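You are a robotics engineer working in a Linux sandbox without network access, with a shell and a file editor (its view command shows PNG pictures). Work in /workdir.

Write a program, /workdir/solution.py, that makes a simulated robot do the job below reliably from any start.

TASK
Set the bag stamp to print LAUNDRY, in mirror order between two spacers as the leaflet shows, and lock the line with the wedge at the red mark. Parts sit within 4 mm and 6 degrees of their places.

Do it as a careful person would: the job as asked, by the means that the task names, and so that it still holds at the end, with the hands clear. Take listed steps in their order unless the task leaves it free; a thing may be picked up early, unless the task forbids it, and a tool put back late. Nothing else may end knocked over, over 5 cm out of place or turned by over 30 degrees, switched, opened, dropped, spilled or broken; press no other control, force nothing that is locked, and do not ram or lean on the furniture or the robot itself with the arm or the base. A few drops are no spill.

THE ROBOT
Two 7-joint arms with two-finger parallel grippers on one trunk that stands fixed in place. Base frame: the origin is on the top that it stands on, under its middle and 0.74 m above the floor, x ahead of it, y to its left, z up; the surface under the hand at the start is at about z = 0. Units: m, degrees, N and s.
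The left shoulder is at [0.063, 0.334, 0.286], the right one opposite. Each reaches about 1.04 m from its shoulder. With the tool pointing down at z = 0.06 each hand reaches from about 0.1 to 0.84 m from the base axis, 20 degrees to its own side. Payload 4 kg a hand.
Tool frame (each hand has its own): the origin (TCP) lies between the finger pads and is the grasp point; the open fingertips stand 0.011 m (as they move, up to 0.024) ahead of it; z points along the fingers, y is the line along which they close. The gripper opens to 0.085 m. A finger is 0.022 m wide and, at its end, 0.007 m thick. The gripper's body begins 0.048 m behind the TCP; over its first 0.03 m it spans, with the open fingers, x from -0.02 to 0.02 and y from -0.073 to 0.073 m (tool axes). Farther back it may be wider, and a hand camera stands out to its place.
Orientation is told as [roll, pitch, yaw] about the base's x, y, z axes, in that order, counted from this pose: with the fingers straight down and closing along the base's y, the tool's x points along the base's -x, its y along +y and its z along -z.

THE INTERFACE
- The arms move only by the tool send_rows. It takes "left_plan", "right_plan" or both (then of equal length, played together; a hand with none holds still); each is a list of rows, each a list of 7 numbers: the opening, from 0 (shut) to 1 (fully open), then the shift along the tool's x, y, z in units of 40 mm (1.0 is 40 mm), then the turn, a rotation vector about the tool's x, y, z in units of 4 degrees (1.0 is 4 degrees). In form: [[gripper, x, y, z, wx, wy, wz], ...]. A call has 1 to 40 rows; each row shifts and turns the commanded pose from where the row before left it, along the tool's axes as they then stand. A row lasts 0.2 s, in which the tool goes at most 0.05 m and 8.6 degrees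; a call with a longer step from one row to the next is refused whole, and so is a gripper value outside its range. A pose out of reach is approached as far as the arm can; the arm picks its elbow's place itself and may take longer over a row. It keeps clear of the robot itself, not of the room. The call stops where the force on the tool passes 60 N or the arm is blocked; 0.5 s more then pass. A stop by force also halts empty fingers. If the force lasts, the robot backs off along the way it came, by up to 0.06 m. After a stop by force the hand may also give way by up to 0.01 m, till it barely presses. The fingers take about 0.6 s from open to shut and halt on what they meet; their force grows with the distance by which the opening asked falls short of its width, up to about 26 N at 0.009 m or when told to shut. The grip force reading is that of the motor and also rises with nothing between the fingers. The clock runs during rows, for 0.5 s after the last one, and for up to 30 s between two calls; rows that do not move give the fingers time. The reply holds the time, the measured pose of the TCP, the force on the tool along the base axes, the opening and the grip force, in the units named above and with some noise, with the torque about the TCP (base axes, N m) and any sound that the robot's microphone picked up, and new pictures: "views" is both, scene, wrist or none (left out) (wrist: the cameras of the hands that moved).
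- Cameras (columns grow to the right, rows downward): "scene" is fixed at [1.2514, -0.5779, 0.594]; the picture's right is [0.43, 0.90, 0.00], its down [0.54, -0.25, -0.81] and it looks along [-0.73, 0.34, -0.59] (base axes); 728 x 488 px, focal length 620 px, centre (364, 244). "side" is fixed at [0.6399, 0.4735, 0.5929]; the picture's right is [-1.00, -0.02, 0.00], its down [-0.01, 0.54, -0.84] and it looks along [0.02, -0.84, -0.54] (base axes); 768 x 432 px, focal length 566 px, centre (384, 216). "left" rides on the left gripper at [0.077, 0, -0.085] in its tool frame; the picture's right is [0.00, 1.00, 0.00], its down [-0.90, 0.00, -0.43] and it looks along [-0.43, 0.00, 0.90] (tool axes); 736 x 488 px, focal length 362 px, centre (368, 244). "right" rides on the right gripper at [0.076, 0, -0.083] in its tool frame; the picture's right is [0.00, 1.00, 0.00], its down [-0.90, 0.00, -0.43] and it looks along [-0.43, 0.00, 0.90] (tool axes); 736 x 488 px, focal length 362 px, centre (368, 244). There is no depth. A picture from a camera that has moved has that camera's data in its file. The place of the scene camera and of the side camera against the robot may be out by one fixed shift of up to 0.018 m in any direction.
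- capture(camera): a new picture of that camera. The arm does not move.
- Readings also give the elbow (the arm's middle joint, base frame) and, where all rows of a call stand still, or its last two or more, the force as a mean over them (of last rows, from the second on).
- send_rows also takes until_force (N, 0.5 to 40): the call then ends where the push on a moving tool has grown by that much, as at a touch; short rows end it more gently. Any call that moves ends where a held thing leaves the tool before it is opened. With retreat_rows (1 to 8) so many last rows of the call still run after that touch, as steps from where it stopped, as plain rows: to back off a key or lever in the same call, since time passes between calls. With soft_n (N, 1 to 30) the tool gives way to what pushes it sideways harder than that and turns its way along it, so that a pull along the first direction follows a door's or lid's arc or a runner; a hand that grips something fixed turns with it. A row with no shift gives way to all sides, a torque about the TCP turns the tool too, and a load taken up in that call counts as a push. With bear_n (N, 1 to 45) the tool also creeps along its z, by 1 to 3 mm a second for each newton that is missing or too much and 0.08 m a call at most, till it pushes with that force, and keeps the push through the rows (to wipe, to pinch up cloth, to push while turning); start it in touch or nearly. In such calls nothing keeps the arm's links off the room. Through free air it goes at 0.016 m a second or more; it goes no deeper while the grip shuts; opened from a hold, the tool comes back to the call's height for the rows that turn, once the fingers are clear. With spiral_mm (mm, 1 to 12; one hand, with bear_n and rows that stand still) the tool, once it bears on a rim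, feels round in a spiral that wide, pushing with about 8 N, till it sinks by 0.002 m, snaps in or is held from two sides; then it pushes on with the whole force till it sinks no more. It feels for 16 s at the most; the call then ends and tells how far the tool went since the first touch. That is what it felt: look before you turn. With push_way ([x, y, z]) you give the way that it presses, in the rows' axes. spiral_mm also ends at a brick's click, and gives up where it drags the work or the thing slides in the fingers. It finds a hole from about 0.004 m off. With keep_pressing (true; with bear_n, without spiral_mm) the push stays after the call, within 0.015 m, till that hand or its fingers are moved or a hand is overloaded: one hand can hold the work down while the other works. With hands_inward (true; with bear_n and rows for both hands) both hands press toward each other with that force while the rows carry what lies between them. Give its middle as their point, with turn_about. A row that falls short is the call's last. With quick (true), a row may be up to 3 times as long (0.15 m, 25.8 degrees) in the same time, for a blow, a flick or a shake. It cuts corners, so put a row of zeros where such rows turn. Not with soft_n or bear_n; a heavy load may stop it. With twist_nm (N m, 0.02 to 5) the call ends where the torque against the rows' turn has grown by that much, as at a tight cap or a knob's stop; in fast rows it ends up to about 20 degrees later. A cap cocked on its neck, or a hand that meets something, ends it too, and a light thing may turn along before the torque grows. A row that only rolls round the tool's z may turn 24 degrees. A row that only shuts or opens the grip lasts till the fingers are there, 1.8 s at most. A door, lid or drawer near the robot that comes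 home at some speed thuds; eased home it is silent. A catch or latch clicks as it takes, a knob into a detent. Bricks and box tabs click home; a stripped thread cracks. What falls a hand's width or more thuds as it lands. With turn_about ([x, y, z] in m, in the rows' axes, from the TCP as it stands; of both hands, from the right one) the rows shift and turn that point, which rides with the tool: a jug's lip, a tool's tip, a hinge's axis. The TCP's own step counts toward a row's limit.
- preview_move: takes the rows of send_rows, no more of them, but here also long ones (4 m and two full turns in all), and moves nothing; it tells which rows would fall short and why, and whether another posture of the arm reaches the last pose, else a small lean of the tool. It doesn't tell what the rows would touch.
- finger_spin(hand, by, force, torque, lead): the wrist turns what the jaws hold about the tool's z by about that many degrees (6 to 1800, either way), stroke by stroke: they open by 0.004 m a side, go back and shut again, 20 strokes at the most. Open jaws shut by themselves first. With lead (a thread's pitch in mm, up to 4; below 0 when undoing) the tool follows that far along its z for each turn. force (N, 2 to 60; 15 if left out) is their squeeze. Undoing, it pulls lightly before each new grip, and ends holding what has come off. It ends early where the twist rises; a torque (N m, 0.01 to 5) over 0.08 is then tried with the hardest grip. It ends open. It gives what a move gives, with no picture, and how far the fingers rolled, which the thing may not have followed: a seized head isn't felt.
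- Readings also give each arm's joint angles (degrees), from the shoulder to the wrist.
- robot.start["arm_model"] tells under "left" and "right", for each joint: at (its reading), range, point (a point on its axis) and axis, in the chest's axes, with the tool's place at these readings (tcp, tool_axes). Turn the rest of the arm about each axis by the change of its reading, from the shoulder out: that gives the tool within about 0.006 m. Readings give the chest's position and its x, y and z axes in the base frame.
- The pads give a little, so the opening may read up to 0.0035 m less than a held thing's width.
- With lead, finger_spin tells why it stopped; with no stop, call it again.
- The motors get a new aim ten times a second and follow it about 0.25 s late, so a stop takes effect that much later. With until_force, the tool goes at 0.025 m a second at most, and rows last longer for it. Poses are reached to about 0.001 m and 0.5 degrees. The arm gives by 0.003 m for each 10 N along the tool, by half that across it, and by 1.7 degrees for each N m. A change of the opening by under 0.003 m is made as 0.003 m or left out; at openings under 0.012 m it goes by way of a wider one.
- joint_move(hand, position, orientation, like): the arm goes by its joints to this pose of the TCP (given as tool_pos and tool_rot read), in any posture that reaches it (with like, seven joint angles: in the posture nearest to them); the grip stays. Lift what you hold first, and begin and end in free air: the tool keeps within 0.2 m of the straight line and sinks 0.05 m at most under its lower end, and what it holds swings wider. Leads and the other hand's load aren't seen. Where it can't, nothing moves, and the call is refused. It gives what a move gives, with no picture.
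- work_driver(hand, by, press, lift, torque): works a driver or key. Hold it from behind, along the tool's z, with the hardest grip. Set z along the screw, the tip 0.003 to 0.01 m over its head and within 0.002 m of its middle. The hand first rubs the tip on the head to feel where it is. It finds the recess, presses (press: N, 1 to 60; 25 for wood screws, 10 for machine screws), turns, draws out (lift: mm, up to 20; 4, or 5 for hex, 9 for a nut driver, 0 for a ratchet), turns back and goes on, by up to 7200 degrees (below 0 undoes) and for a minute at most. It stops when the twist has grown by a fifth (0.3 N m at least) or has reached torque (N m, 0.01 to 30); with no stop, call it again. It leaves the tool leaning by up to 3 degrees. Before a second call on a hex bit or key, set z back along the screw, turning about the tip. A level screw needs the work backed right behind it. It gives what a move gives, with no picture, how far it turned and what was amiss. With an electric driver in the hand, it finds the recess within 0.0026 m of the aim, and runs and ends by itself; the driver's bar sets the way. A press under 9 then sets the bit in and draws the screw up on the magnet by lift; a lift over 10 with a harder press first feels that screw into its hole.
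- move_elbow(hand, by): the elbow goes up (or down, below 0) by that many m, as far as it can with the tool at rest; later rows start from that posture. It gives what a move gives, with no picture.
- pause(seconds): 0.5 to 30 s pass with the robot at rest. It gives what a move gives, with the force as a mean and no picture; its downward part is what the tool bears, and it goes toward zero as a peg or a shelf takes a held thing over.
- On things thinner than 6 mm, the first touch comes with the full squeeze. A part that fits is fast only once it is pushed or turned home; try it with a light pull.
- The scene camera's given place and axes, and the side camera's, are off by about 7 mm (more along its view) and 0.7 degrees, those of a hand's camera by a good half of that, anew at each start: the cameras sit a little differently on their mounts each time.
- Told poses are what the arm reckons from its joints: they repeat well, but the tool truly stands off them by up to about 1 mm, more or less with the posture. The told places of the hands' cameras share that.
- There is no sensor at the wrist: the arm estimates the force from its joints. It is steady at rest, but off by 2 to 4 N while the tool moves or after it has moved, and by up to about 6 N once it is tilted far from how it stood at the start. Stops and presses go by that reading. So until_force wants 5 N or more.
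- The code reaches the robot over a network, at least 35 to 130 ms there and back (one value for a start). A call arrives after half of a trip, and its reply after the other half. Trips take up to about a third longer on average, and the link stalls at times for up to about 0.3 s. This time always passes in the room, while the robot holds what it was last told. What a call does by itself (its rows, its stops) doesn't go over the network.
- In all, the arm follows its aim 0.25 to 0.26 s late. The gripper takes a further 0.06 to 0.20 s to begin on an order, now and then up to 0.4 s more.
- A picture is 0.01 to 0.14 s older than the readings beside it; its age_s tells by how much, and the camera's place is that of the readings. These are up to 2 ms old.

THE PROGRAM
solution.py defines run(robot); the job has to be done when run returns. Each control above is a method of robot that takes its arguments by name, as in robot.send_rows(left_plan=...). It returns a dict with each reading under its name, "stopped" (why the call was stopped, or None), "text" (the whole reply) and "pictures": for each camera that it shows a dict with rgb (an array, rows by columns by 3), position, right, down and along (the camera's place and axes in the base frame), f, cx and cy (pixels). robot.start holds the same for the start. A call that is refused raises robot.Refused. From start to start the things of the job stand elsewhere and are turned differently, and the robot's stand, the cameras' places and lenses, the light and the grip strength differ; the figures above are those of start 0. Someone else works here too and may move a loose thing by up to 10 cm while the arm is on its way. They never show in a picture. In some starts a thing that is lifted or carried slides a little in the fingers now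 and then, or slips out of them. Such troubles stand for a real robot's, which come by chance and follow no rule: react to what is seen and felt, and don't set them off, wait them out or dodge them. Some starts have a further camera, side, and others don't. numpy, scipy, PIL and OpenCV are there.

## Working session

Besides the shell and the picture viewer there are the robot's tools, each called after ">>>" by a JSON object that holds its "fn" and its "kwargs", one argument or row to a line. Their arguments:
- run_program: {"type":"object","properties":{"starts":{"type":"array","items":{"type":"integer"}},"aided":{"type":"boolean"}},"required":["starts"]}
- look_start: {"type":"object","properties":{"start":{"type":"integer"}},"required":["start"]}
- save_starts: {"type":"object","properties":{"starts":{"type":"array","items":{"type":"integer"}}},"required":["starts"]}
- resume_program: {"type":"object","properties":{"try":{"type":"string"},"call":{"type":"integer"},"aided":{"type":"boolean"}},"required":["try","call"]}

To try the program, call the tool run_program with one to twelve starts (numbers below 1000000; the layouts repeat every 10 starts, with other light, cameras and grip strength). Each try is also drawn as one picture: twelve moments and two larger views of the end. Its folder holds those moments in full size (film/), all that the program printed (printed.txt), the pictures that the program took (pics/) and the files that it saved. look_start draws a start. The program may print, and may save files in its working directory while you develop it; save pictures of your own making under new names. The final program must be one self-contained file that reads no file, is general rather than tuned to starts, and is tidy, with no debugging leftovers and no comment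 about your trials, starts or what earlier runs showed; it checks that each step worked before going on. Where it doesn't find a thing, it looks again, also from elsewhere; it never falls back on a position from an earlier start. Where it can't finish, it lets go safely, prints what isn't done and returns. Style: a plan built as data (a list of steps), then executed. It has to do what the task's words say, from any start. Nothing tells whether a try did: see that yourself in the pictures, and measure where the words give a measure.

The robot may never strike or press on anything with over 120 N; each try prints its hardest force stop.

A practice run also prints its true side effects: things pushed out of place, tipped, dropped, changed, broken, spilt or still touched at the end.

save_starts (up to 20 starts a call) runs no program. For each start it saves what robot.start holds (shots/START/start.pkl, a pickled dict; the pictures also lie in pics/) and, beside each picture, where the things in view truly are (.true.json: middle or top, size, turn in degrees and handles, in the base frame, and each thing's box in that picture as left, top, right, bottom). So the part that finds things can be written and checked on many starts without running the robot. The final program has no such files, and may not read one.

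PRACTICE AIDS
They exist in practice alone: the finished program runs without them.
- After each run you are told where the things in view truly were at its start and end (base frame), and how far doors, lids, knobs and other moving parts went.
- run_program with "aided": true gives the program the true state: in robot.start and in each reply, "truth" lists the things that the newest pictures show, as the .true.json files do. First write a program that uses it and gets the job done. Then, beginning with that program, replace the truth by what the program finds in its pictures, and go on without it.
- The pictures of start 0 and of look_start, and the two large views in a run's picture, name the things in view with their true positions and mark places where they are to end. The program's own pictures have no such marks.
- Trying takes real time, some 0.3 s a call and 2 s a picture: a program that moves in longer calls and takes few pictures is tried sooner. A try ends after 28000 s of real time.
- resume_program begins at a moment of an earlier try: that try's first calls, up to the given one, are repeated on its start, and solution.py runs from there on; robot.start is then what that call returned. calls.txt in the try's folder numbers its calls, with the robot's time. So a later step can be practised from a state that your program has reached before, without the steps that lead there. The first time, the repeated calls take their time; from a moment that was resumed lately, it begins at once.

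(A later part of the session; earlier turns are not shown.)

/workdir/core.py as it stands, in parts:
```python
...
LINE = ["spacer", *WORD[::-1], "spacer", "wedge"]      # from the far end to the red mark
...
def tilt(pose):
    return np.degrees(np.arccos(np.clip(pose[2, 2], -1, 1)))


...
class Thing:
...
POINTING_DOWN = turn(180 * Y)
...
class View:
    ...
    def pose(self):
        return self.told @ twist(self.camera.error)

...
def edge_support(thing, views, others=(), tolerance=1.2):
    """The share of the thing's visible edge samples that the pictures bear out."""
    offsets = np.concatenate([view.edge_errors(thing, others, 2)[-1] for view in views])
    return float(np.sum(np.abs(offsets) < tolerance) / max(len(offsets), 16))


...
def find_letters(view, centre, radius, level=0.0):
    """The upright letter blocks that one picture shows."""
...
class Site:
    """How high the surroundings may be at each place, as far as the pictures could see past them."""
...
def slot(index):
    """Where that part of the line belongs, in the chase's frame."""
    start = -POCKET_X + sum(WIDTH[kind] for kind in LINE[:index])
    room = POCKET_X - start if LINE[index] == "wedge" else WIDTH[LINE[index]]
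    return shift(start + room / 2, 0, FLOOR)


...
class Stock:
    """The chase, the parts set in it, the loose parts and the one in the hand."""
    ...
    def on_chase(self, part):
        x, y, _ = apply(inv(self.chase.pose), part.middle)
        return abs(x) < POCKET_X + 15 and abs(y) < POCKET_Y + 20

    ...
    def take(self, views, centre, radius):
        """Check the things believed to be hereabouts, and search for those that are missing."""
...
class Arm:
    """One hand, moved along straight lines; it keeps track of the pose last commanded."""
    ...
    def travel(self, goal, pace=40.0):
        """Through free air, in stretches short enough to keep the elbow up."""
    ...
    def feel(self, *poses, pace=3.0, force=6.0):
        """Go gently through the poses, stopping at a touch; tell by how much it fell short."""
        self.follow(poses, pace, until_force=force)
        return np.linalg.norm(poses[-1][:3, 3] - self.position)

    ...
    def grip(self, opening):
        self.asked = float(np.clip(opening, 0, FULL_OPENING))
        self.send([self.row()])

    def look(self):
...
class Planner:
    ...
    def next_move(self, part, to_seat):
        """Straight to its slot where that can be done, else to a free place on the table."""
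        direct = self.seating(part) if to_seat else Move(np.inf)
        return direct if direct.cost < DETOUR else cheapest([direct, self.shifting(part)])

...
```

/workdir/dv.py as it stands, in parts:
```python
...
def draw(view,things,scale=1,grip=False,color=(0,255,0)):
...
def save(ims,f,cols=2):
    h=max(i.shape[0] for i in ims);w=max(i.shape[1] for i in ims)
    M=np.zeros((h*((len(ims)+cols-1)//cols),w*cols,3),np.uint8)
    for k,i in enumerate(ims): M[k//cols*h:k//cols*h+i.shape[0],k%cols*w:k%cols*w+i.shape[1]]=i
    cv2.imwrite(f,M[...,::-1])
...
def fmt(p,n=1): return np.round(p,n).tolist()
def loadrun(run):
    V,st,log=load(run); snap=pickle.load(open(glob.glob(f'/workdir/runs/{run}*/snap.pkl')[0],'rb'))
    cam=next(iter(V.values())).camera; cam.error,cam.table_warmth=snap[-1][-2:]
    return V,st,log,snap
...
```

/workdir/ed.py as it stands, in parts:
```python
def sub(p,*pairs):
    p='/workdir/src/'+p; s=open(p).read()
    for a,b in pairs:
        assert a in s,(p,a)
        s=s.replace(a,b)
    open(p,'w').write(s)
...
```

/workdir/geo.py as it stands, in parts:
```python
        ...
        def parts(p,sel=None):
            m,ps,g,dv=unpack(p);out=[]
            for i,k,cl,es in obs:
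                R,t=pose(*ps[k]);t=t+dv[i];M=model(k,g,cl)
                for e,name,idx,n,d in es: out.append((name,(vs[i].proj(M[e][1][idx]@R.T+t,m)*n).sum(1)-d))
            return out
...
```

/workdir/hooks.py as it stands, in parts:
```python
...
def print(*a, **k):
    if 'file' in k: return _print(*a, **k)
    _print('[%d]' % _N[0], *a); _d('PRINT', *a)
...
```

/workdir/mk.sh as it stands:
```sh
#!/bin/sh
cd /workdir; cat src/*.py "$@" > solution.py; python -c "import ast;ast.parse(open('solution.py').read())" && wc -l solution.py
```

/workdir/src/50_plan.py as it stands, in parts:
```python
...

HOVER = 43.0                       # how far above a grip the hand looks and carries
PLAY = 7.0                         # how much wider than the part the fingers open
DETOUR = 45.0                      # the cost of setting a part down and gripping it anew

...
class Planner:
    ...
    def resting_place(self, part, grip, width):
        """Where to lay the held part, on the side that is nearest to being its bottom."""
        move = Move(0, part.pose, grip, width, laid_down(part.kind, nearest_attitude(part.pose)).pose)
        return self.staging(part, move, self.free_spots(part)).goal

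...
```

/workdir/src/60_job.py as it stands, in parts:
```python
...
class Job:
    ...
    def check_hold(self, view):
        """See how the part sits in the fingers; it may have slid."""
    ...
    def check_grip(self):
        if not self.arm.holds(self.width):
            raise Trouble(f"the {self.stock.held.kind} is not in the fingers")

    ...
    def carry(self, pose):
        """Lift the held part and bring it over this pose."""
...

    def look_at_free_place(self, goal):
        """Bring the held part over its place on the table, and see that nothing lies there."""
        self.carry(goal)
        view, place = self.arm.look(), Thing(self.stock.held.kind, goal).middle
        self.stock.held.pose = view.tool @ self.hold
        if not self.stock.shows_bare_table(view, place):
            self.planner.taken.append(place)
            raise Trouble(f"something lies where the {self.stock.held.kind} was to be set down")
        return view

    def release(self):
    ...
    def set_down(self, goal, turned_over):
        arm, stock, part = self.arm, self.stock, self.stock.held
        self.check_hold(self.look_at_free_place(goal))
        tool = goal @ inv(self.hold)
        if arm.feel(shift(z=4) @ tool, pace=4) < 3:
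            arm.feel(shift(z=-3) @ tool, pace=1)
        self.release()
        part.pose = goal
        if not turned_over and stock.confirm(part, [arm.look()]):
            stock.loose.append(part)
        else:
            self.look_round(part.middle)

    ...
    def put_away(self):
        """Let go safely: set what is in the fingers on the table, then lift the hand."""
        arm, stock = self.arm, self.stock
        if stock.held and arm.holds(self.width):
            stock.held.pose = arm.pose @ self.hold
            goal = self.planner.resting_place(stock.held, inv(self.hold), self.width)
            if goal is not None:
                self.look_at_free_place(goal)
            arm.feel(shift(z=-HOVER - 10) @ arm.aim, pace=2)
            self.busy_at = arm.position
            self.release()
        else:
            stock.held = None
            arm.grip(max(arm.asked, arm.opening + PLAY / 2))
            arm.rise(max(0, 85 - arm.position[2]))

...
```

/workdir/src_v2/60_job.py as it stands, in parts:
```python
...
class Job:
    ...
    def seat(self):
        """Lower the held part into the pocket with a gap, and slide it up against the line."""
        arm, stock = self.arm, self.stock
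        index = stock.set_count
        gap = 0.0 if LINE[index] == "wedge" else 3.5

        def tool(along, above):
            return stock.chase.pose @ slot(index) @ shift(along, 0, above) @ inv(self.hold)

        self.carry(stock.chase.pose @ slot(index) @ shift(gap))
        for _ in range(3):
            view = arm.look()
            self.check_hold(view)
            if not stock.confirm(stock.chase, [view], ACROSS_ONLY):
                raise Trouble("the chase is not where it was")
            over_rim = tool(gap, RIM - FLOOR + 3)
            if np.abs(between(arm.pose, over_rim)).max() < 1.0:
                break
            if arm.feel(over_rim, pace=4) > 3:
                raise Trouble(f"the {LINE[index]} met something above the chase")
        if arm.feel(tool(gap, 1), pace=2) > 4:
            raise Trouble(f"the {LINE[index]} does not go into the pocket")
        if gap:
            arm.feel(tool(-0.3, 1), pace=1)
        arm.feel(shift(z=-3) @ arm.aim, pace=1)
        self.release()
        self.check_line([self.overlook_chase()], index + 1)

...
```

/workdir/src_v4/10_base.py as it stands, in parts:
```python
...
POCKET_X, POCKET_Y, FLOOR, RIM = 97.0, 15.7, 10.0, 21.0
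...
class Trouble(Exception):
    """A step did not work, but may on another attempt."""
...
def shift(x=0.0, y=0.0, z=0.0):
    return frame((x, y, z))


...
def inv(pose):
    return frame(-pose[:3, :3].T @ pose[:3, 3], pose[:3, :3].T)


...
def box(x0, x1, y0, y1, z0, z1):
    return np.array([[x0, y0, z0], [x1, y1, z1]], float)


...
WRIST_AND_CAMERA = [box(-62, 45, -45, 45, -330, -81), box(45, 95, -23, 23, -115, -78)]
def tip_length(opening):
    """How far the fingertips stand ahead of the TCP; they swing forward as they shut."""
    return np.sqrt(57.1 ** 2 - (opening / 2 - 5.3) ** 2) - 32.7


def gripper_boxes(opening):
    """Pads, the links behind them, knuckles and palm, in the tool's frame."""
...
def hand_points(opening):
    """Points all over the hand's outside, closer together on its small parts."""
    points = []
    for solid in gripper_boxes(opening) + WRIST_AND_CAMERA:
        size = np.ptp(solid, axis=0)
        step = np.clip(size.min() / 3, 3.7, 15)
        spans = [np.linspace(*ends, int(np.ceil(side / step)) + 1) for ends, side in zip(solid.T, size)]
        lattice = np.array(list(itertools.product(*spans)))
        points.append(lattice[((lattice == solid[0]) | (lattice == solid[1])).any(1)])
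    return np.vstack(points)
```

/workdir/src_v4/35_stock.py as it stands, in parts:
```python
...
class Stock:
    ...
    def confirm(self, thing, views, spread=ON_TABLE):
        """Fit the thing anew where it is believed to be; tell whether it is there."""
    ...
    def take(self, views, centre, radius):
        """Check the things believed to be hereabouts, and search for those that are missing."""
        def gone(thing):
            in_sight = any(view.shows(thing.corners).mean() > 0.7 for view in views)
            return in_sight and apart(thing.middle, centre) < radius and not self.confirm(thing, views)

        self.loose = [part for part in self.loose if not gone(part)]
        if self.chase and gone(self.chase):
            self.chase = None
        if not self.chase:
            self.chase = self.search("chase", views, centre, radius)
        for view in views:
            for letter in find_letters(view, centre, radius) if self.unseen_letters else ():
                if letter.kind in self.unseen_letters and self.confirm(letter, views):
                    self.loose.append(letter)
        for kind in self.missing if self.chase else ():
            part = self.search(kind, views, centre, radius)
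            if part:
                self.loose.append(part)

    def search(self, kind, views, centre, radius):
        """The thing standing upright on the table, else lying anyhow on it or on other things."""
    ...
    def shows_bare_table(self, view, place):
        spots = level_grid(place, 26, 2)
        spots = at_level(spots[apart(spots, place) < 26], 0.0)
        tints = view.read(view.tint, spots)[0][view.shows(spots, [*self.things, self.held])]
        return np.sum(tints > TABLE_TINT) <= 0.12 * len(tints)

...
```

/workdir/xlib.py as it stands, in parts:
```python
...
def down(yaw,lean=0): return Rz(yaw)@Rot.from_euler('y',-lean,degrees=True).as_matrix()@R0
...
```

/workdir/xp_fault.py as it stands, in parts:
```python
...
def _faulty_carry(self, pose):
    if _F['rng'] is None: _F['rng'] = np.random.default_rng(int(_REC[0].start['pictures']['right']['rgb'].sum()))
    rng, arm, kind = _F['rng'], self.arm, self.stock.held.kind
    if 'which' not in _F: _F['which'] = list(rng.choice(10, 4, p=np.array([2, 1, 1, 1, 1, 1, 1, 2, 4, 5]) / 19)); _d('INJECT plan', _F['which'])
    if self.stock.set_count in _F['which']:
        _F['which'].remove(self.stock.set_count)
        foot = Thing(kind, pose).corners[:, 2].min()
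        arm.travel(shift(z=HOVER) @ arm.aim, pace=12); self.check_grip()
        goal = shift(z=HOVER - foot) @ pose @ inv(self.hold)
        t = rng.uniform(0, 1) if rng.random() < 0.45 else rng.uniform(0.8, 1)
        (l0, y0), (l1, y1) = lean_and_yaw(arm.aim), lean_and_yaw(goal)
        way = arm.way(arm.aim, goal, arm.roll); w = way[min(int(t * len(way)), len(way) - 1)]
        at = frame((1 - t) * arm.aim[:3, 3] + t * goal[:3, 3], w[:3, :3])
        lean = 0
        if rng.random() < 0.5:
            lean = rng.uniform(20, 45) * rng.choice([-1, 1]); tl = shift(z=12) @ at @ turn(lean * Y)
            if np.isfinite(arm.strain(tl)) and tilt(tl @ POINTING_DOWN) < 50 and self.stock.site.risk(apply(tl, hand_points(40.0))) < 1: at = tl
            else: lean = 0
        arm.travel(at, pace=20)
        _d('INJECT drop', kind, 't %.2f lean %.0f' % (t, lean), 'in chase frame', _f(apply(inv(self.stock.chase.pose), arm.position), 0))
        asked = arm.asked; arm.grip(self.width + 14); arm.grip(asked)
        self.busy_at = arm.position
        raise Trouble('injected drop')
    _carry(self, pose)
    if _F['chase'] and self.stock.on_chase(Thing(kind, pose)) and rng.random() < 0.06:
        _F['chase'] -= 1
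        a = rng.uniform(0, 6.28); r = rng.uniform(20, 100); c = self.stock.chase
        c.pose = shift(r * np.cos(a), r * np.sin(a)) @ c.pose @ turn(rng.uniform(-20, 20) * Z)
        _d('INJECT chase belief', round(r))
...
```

View /workdir/v/a.png

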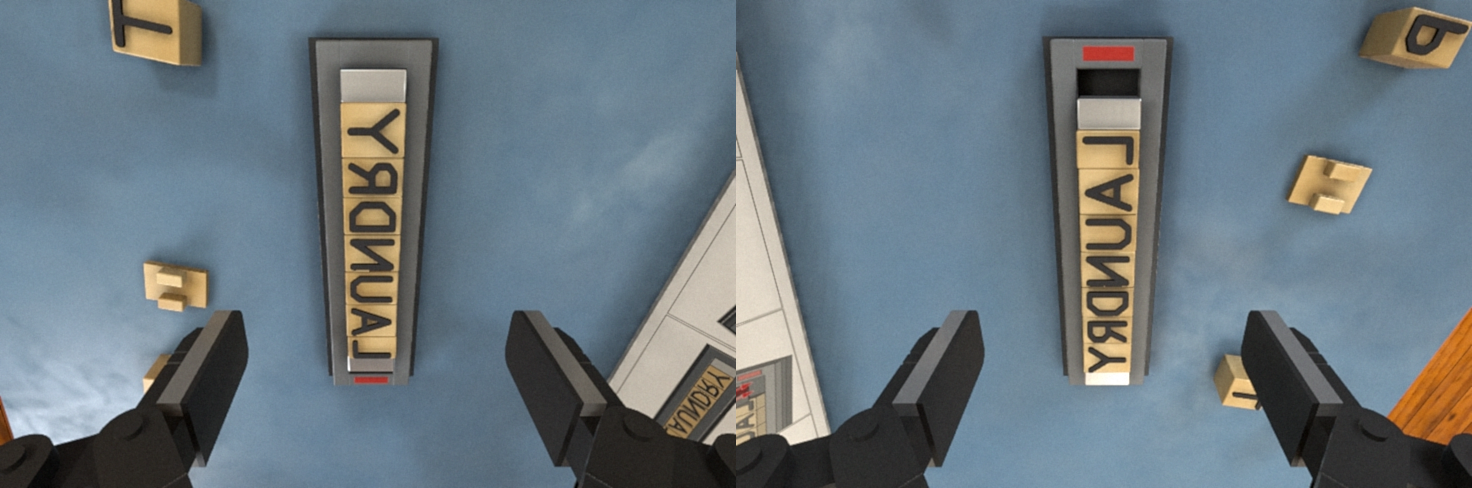

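```bash
cd /workdir; grep -h -E "\] HOLD" runs/01*/dbg.txt runs/009*/dbg.txt | python -c "
import sys,re
for l in sys.stdin:
    m=re.findall(r'TRUE-est \[([^\]]*)\] tilt (\S+)',l)
    if m:
        v=[float(x) for x in m[0][0].split(',')]
        if abs(v[2])>2.5 or abs(v[0])>3: print(l.strip()[:170])
"; grep -h -c "held thing left" runs/01*/dbg.txt | tr '\n' ' '
cat > t_w.py <<'E'
from dv import *
V,st,log,snap=loadrun('016_start128')
ns=[n for n in V if 415<n<448]; print(ns)
a=[V[n].rgb for n in ns[1:4]]
V,st,log,snap=loadrun('016_start111')
ns=[n for n in V if 550<n<565]; print(ns)
sn=[s for s in snap if s[0]<=564][-1]; ch=Thing('chase',sn[5]); line=[Thing(LINE[i],ch.pose@slot(i)) for i in range(3)]
print([round(edge_support(ch,[V[n]],line),2) for n in ns])
save(a+[draw(V[ns[0]],[ch]+line)],'v/a.png')
E
python t_w.py
```

```text
[106] HOLD R [1.8, -0.3, -0.0, 0.0, 0.0, -0.0] 0.77 0.77 TRUE-est [-0.2, 0.3, 2.7] tilt 0/0 -> TRUE-est [-2.0, -0.0, 2.7] tilt 0/0
[67] HOLD Y [-0.0, 0.2, -3.5, 0.0, -1.7, 0.2] 0.78 0.95 TRUE-est [-0.8, 0.2, 3.1] tilt 2/0 -> TRUE-est [0.3, 0.4, -0.2] tilt 2/2
[45] HOLD spacer [-0.7, 0.9, -4.0, 0.0, -0.5, -0.2] 0.69 0.98 TRUE-est [-0.7, -0.8, 3.6] tilt 2/0 -> TRUE-est [0.1, 0.1, -0.4] tilt 2/1
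[364] HOLD N [-0.9, -0.3, -3.5, -0.0, -0.9, -0.1] 0.68 0.86 TRUE-est [-0.1, -1.0, 3.3] tilt 1/0 -> TRUE-est [1.1, -1.3, -0.3] tilt 1/1
[260] HOLD spacer [2.5, 0.5, -1.1, 0.1, -4.8, -0.8] 0.44 0.88 TRUE-est [-3.2, 1.8, 2.4] tilt 5/0 -> TRUE-est [-1.6, 1.3, 1.3] tilt 5/5
[511] HOLD spacer [-0.8, -0.2, -4.8, 0.0, 3.9, 0.2] 0.16 0.87 TRUE-est [-0.5, -1.3, 5.7] tilt 2/0 -> TRUE-est [-0.5, -1.5, 0.8] tilt 2/4
[341] HOLD A [0.1, -0.1, -3.3, -0.0, -0.7, 0.1] 0.37 1.0 TRUE-est [0.4, -0.6, 3.1] tilt 1/0 -> TRUE-est [0.3, -0.5, -0.1] tilt 1/1
[273] HOLD L [0.2, -0.2, -4.1, 0.0, 1.0, 0.1] 0.43 1.0 TRUE-est [1.0, 0.8, 3.2] tilt 0/0 -> TRUE-est [1.4, 1.1, -0.9] tilt 0/1
[219] HOLD L [0.6, -0.1, -4.0, 0.0, -0.9, 0.0] 0.38 0.89 TRUE-est [0.4, 0.1, 4.0] tilt 1/0 -> TRUE-est [-0.0, 0.0, -0.0] tilt 1/1
1 0 0 1 0 0 0 0 0 0 0 0 0 1 0 0 0 1 0 4 0 1 2 1 0 [417, 422, 430, 438, 441, 444, 447]
[555, 558, 561, 564]
[0.38, 0.48, 0.44, 0.67]
```

View /workdir/v/a.png

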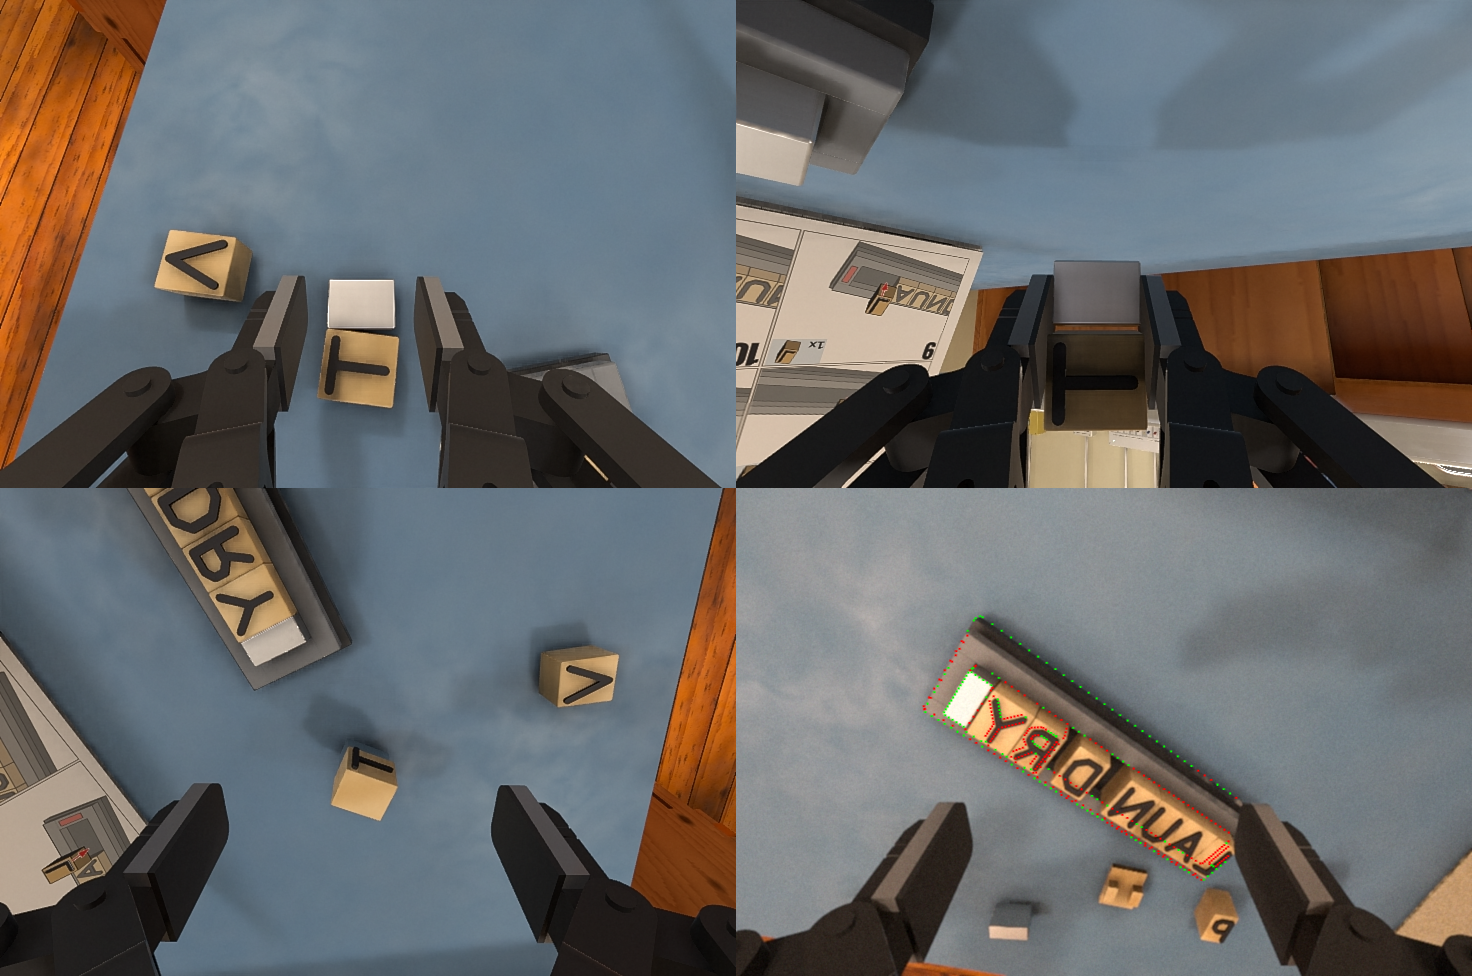

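```bash
cd /workdir; cat > e1.py <<'E'
from ed import *
sub('10_base.py',
('''    """Points all over the hand's outside, closer together on its small parts."""
    points = []
    for solid in gripper_boxes(opening) + WRIST_AND_CAMERA:
''','''    """Points all over the hand's outside, and round the space that the pads sweep as they shut."""
    points, tip = [], tip_length(opening)
    swept = box(-11, 11, -opening / 2, opening / 2, tip - 38, tip)
    for solid in [*gripper_boxes(opening), swept, *WRIST_AND_CAMERA]:
'''))
sub('35_stock.py',
("""        if self.chase and gone(self.chase):
            self.chase = None
        if not self.chase:
            self.chase = self.search("chase", views, centre, radius)
        for view in views:
            for letter in find_letters(view, centre, radius) if self.unseen_letters else ():
                if letter.kind in self.unseen_letters and self.confirm(letter, views):
                    self.loose.append(letter)
""","""        for level, view in itertools.product((0, FLOOR), views):
            for letter in find_letters(view, centre, radius, level) if self.unseen_letters else ():
                if letter.kind in self.unseen_letters and self.confirm(letter, views):
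                    self.loose.append(letter)
        if self.chase and gone(self.chase):
            self.chase = None
        if not self.chase:
            self.chase = self.search("chase", views, centre, radius)
"""))
sub('50_plan.py',
("""HOVER = 43.0                       # how far above a grip the hand looks and carries
""","""HOVER = 43.0                       # how far above a grip the hand looks
CARRY = 57.0                       # clear of the line, even for a part that slides in the fingers
"""))
sub('60_job.py',
("""            arm.travel(shift(z=HOVER) @ arm.aim, pace=12)
            self.check_grip()
            arm.travel(shift(z=HOVER - foot) @ pose @ inv(self.hold), pace=20)
""","""            arm.travel(shift(z=CARRY) @ arm.aim, pace=12)
            self.check_grip()
            arm.travel(shift(z=CARRY - foot) @ pose @ inv(self.hold), pace=20)
"""),
("""    def look_at_free_place(self, goal):
        \"\"\"Bring the held part over its place on the table, and see that nothing lies there.\"\"\"
        self.carry(goal)
        view, place = self.arm.look(), Thing(self.stock.held.kind, goal).middle
        self.stock.held.pose = view.tool @ self.hold
        if not self.stock.shows_bare_table(view, place):
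            self.planner.taken.append(place)
            raise Trouble(f"something lies where the {self.stock.held.kind} was to be set down")
        return view
""","""    def is_free(self, goal, view):
        \"\"\"Whether nothing lies where the held part is to be set down.\"\"\"
        self.check_grip()
        self.stock.held.pose = view.tool @ self.hold
        place = Thing(self.stock.held.kind, goal).middle
        free = self.stock.shows_bare_table(view, place)
        if not free:
            self.planner.taken.append(place)
        return free
"""),
("""        self.check_hold(self.look_at_free_place(goal))
""","""        self.carry(goal)
        view = arm.look()
        if not self.is_free(goal, view):
            raise Trouble(f"something lies where the {part.kind} was to be set down")
        self.check_hold(view)
"""),
("""            stock.held.pose = arm.pose @ self.hold
            goal = self.planner.resting_place(stock.held, inv(self.hold), self.width)
            if goal is not None:
                self.look_at_free_place(goal)
            arm.feel(shift(z=-HOVER - 10) @ arm.aim, pace=2)
""","""            for _ in range(3):
                stock.held.pose = arm.pose @ self.hold
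                goal = self.planner.resting_place(stock.held, inv(self.hold), self.width)
                if goal is not None:
                    self.carry(goal)
                if goal is None or self.is_free(goal, arm.look()):
                    break
            arm.feel(shift(z=-CARRY - 10) @ arm.aim, pace=2)
"""))
E
python e1.py; sed -i 's/shift(z=HOVER) @ arm.aim, pace=12/shift(z=CARRY) @ arm.aim, pace=12/; s/z=HOVER - foot/z=CARRY - foot/' xp_fault.py; (timeout 570 python t_h.py 1 > o1.txt &  timeout 570 python t_h.py 2 > o2.txt; wait); cat o1.txt o2.txt
```

```text
spacer 0 table 52= 0 50= | 77^ 74^ 80^ | 76^ 79^ 86^ | 233= 232= 267= | 96^ 234= 84^ | 2 2 0 t21
spacer 0 pocket 0 1 1 | 81^ 81^ 77^ | 97^ 80^ 81^ | 232= 97^ 99^ | 278= 278= 280= | 1 1 0 t19
spacer 0 rim 0 1 1 | 77^ 74^ 75^ | 75^ 233= 73^ | 93^ 81^ 83^ | 83^ 83^ 94^ | 1 1 1 t12
R 2 table 1 1 52= | 71^ 236= 76^ | 232= 72^ 234= | 88^ 231= 232= | 236= 233= 79^ | 256^ 274^ 414= t29
R 2 pocket 61= 61= 0 | 105^ 85^ 99^ | 242= 233= 75^ | 248= 247= 116^ | 249= 247= 121^ | 275^ 271^ 253^ t41
R 2 rim 51= 0 1 | 77^ 72^ 233= | 91^ 234= 76^ | 83^ 232= 92^ | 96^ 233= 232= | 256^ 256^ 250^ t28
R 2 top 2 0 1 | 234= 234= 73^ | 71^ 232= 233= | 73^ 72^ 76^ | 75^ 77^ 74^ | 253^ 250^ 250^ t29
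L 7 table 75= 52= 0 | 234= 88^ 72^ | 77^ 232= 234= | 238= 112^ 234= | 232= 231= 232= | 265^ 251^ 257^ t44
L 7 pocket 61= 2 70= | 243= 242= 242= | 88^ 98^ 89^ | 257= 258= 259= | 257= 256= 257= | 266^ 275^ 276^ t53
L 7 rim 1 0 2 | 232= 78^ 97^ | 73^ 74^ 84^ | 233= 80^ 78^ | 232= 233= 232= | 255^ 252^ 260^ t24
L 7 top 1 1 2 | 70^ 75^ 72^ | 72^ 74^ 232= | 73^ 73^ 77^ | 74^ 76^ 232= | 253^ 254^ 253^ t19
spacer 8 table 1 52= 0 | 76^ 233= 141^ | 73^ 78^ 83^ | 233= 97^ 91^ | 88^ 92^ 91^ | 1 1 1 t14
spacer 8 pocket 0 0 0 | 248= 259= 81^ | 245= 244= 246= | 280= 281= 281= | 280= 282= 280= | 0 0 0 t34
spacer 8 rim 1 1 0 | 78^ 75^ 76^ | 88^ 74^ 75^ | 113^ 234= 98^ | 140^ 83^ 105^ | 0 18 0 t19
spacer 8 top 0 1 0 | 72^ 72^ 76^ | 74^ 74^ 74^ | 84^ 83^ 78^ | 82^ 80^ 78^ | 1 1 1 t12
wedge 9 table 1 1 0 | 233= 93^ 239= | 233= 186^ 90^ | 96^ 237= 96^ | 242= 98^ 174^ | 275^ 416= 286^ t27
wedge 9 pocket 0 0 0 | 240= 253= 239= | 82^ 250= 237= | - - - | - - - | 432= 280^ 431= t28
wedge 9 rim 1 1 0 | 82^ 90^ 72^ | 81^ 74^ 233= | 94^ 100^ 237= | 98^ 90^ 240= | 255^ 260^ 288^ t26
wedge 9 top 1 0 0 | 235= 72^ 234= | 73^ 72^ 73^ | 236= 95^ 93^ | 91^ 90^ 96^ | 253^ 254^ 253^ t26
spacer 0 table 0 14 50= | 124^ 79^ 80^ | 75^ 267= 121^ | 232= 238= 257= | 102^ 85^ 106^ | 1 57= 70= t25
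spacer 0 pocket 1 0 0 | 75^ 75^ 84^ | 82^ 82^ 91^ | 240= 234= 278= | 117^ 240= 232= | 0 0 1 t19
spacer 0 rim 1 0 0 | 234= 78^ 85^ | 86^ 235= 74^ | 233= 84^ 88^ | 234= 233= 85^ | 1 0 1 t20
R 2 table 1 56= 51= | 234= 236= 233= | 83^ 101^ 233= | 85^ 76^ 89^ | 234= 231= 232= | 255^ 259^ 257^ t40
R 2 pocket 2 0 0 | 242= 244= 75^ | 243= 85^ 241= | 247= 111^ 248= | 232= 248= 114^ | 274^ 276^ 267^ t42
R 2 rim 1 51= 1 | 73^ 234= 73^ | 234= 73^ 74^ | 75^ 77^ 77^ | 78^ 74^ 231= | 260^ 256^ 260^ t28
R 2 top 0 0 1 | 232= 70^ 84^ | 71^ 233= 70^ | 233= 74^ 75^ | 231= 74^ 89^ | 251^ 253^ 258^ t26
L 7 table 56= 2 17 | 232= 233= 79^ | 233= 233= 233= | 77^ 79^ 232= | 80^ 232= 232= | 267^ 256^ 260^ t32
L 7 pocket 62= 2 28 | 243= 246= 242= | 244= 243= 244= | 257= 257= 256= | 257= 257= 259= | 424= 273^ 268^ t48
L 7 rim 51= 51= 51= | 78^ 83^ 89^ | 79^ 234= 83^ | 232= 77^ 155^ | 100^ 103^ 78^ | 257^ 256^ 252^ t30
L 7 top 4 0 0 | 73^ 233= 73^ | 70^ 74^ 80^ | 75^ 234= 78^ | 77^ 231= 75^ | 253^ 250^ 250^ t20
spacer 8 table 1 1 5 | 80^ 235= 234= | 76^ 75^ 81^ | 232= 108^ 284= | 91^ 235= 235= | 1 24 3 t23
spacer 8 pocket 0 3 0 | 250= 246= 250= | 244= 120^ 248= | 278= 280= 284= | 278= 278= 278= | 0 0 0 t30
spacer 8 rim 0 1 0 | 77^ 79^ 77^ | 76^ 77^ 78^ | 83^ 236= 233= | 84^ 83^ 99^ | 3 0 50= t16
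spacer 8 top 0 1 1 | 74^ 74^ 74^ | 73^ 74^ 74^ | 81^ 79^ 81^ | 83^ 79^ 80^ | 1 1 0 t12
wedge 9 table 3 25 0 | 234= 239= 234= | 78^ 237= 74^ | 299= 101^ 236= | 200^ 237= 236= | 284^ 252^ 341^ t31
wedge 9 pocket 0 0 0 | 89^ 85^ 236= | 237= 249= 85^ | - - - | - - - | 284^ 283^ 431= t28
wedge 9 rim 11 1 0 | 76^ 93^ 72^ | 71^ 75^ 234= | 97^ 237= 235= | 92^ 235= 236= | 261^ 277^ 257^ t30
wedge 9 top 1 0 0 | 234= 233= 72^ | 73^ 93^ 72^ | 238= 103^ 89^ | 90^ 235= 236= | 411= 253^ 257^ t22
```

```bash
cd /workdir; cat > t_w.py <<'E'
from dv import *
import types,time
V,st,log,snap=loadrun('016_start111')
sn=[s for s in snap if s[0]<=564][-1]
s=Stock(); s.chase=Thing('chase',sn[5]); s.loose=[Thing(k,p) for k,p in sn[4]]; s.set_count=sn[6]
arm=Arm(types.SimpleNamespace(start=st),'right')
s.site=Site([V[n] for n in sorted(V)[:6]],[Thing(k,p) for k,p in snap[1][4]]+[Thing('chase',snap[1][5])],arm.shoulder+550*X+50*Y,430.)
t=time.time(); s.take([V[n] for n in (555,558,561,564)],sn[2],sn[3]); print(s.missing,[(p.kind,fmt(p.middle)) for p in s.loose],time.time()-t)
P=Planner(arm,s)
for _ in range(6):
    strays=[p for p in s.loose if s.on_chase(p)]
    if not strays: break
    opts=[(P.next_move(p,p.kind==LINE[s.set_count] and len(strays)<2),p) for p in strays]
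    print([(p.kind,round(m.cost) if np.isfinite(m.cost) else 'X') for m,p in opts]); m,p=min(opts,key=lambda o:o[0].cost)
    print(p.kind,m.width,fmt(m.grip[:3,3]),fmt(tilt(m.pose@m.grip@POINTING_DOWN)), m.goal is not None and fmt(m.goal[:3,3]))
    if m.goal is None: s.loose.remove(p); s.set_count+=1
    else: p.pose=m.goal
E
python t_w.py
```

```text
[] [('P', [497.3, -148.8, 12.5]), ('T', [658.4, -310.6, 12.5]), ('V', [735.7, -281.7, 12.5]), ('wedge', [416.9, -132.9, 12.0]), ('spacer', [643.2, -222.0, 11.0]), ('D', [513.5, -325.1, 22.5]), ('A', [481.4, -248.6, 22.5]), ('N', [499.0, -290.8, 22.5]), ('U', [490.1, -270.0, 22.5]), ('L', [473.3, -229.2, 22.5])] 4.536186218261719
[('D', 66), ('A', 87), ('N', 66), ('U', 98), ('L', 70)]
N 30.0 [7.4, 0.0, 37.2] 10.0 [579.9, -474.9, 0.0]
[('D', 66), ('A', 87), ('U', 66), ('L', 70)]
U 30.0 [-7.4, 0.0, 37.2] 10.0 [592.4, -269.9, 0.0]
[('D', 66), ('A', 66), ('L', 70)]
A 30.0 [-7.4, 0.0, 37.2] 10.0 [514.9, -62.4, 0.0]
[('D', 66), ('L', 61)]
L 18.0 [0.0, 0.0, 36.8] 0.0 [649.9, -402.4, 0.0]
[('D', 0)]
D 30.0 [2.0, 0.0, 36.6] 0.0 False
```

```bash
cd /workdir; ./mk.sh hooks.py xp_fault.py
```

```text
1866 solution.py
```

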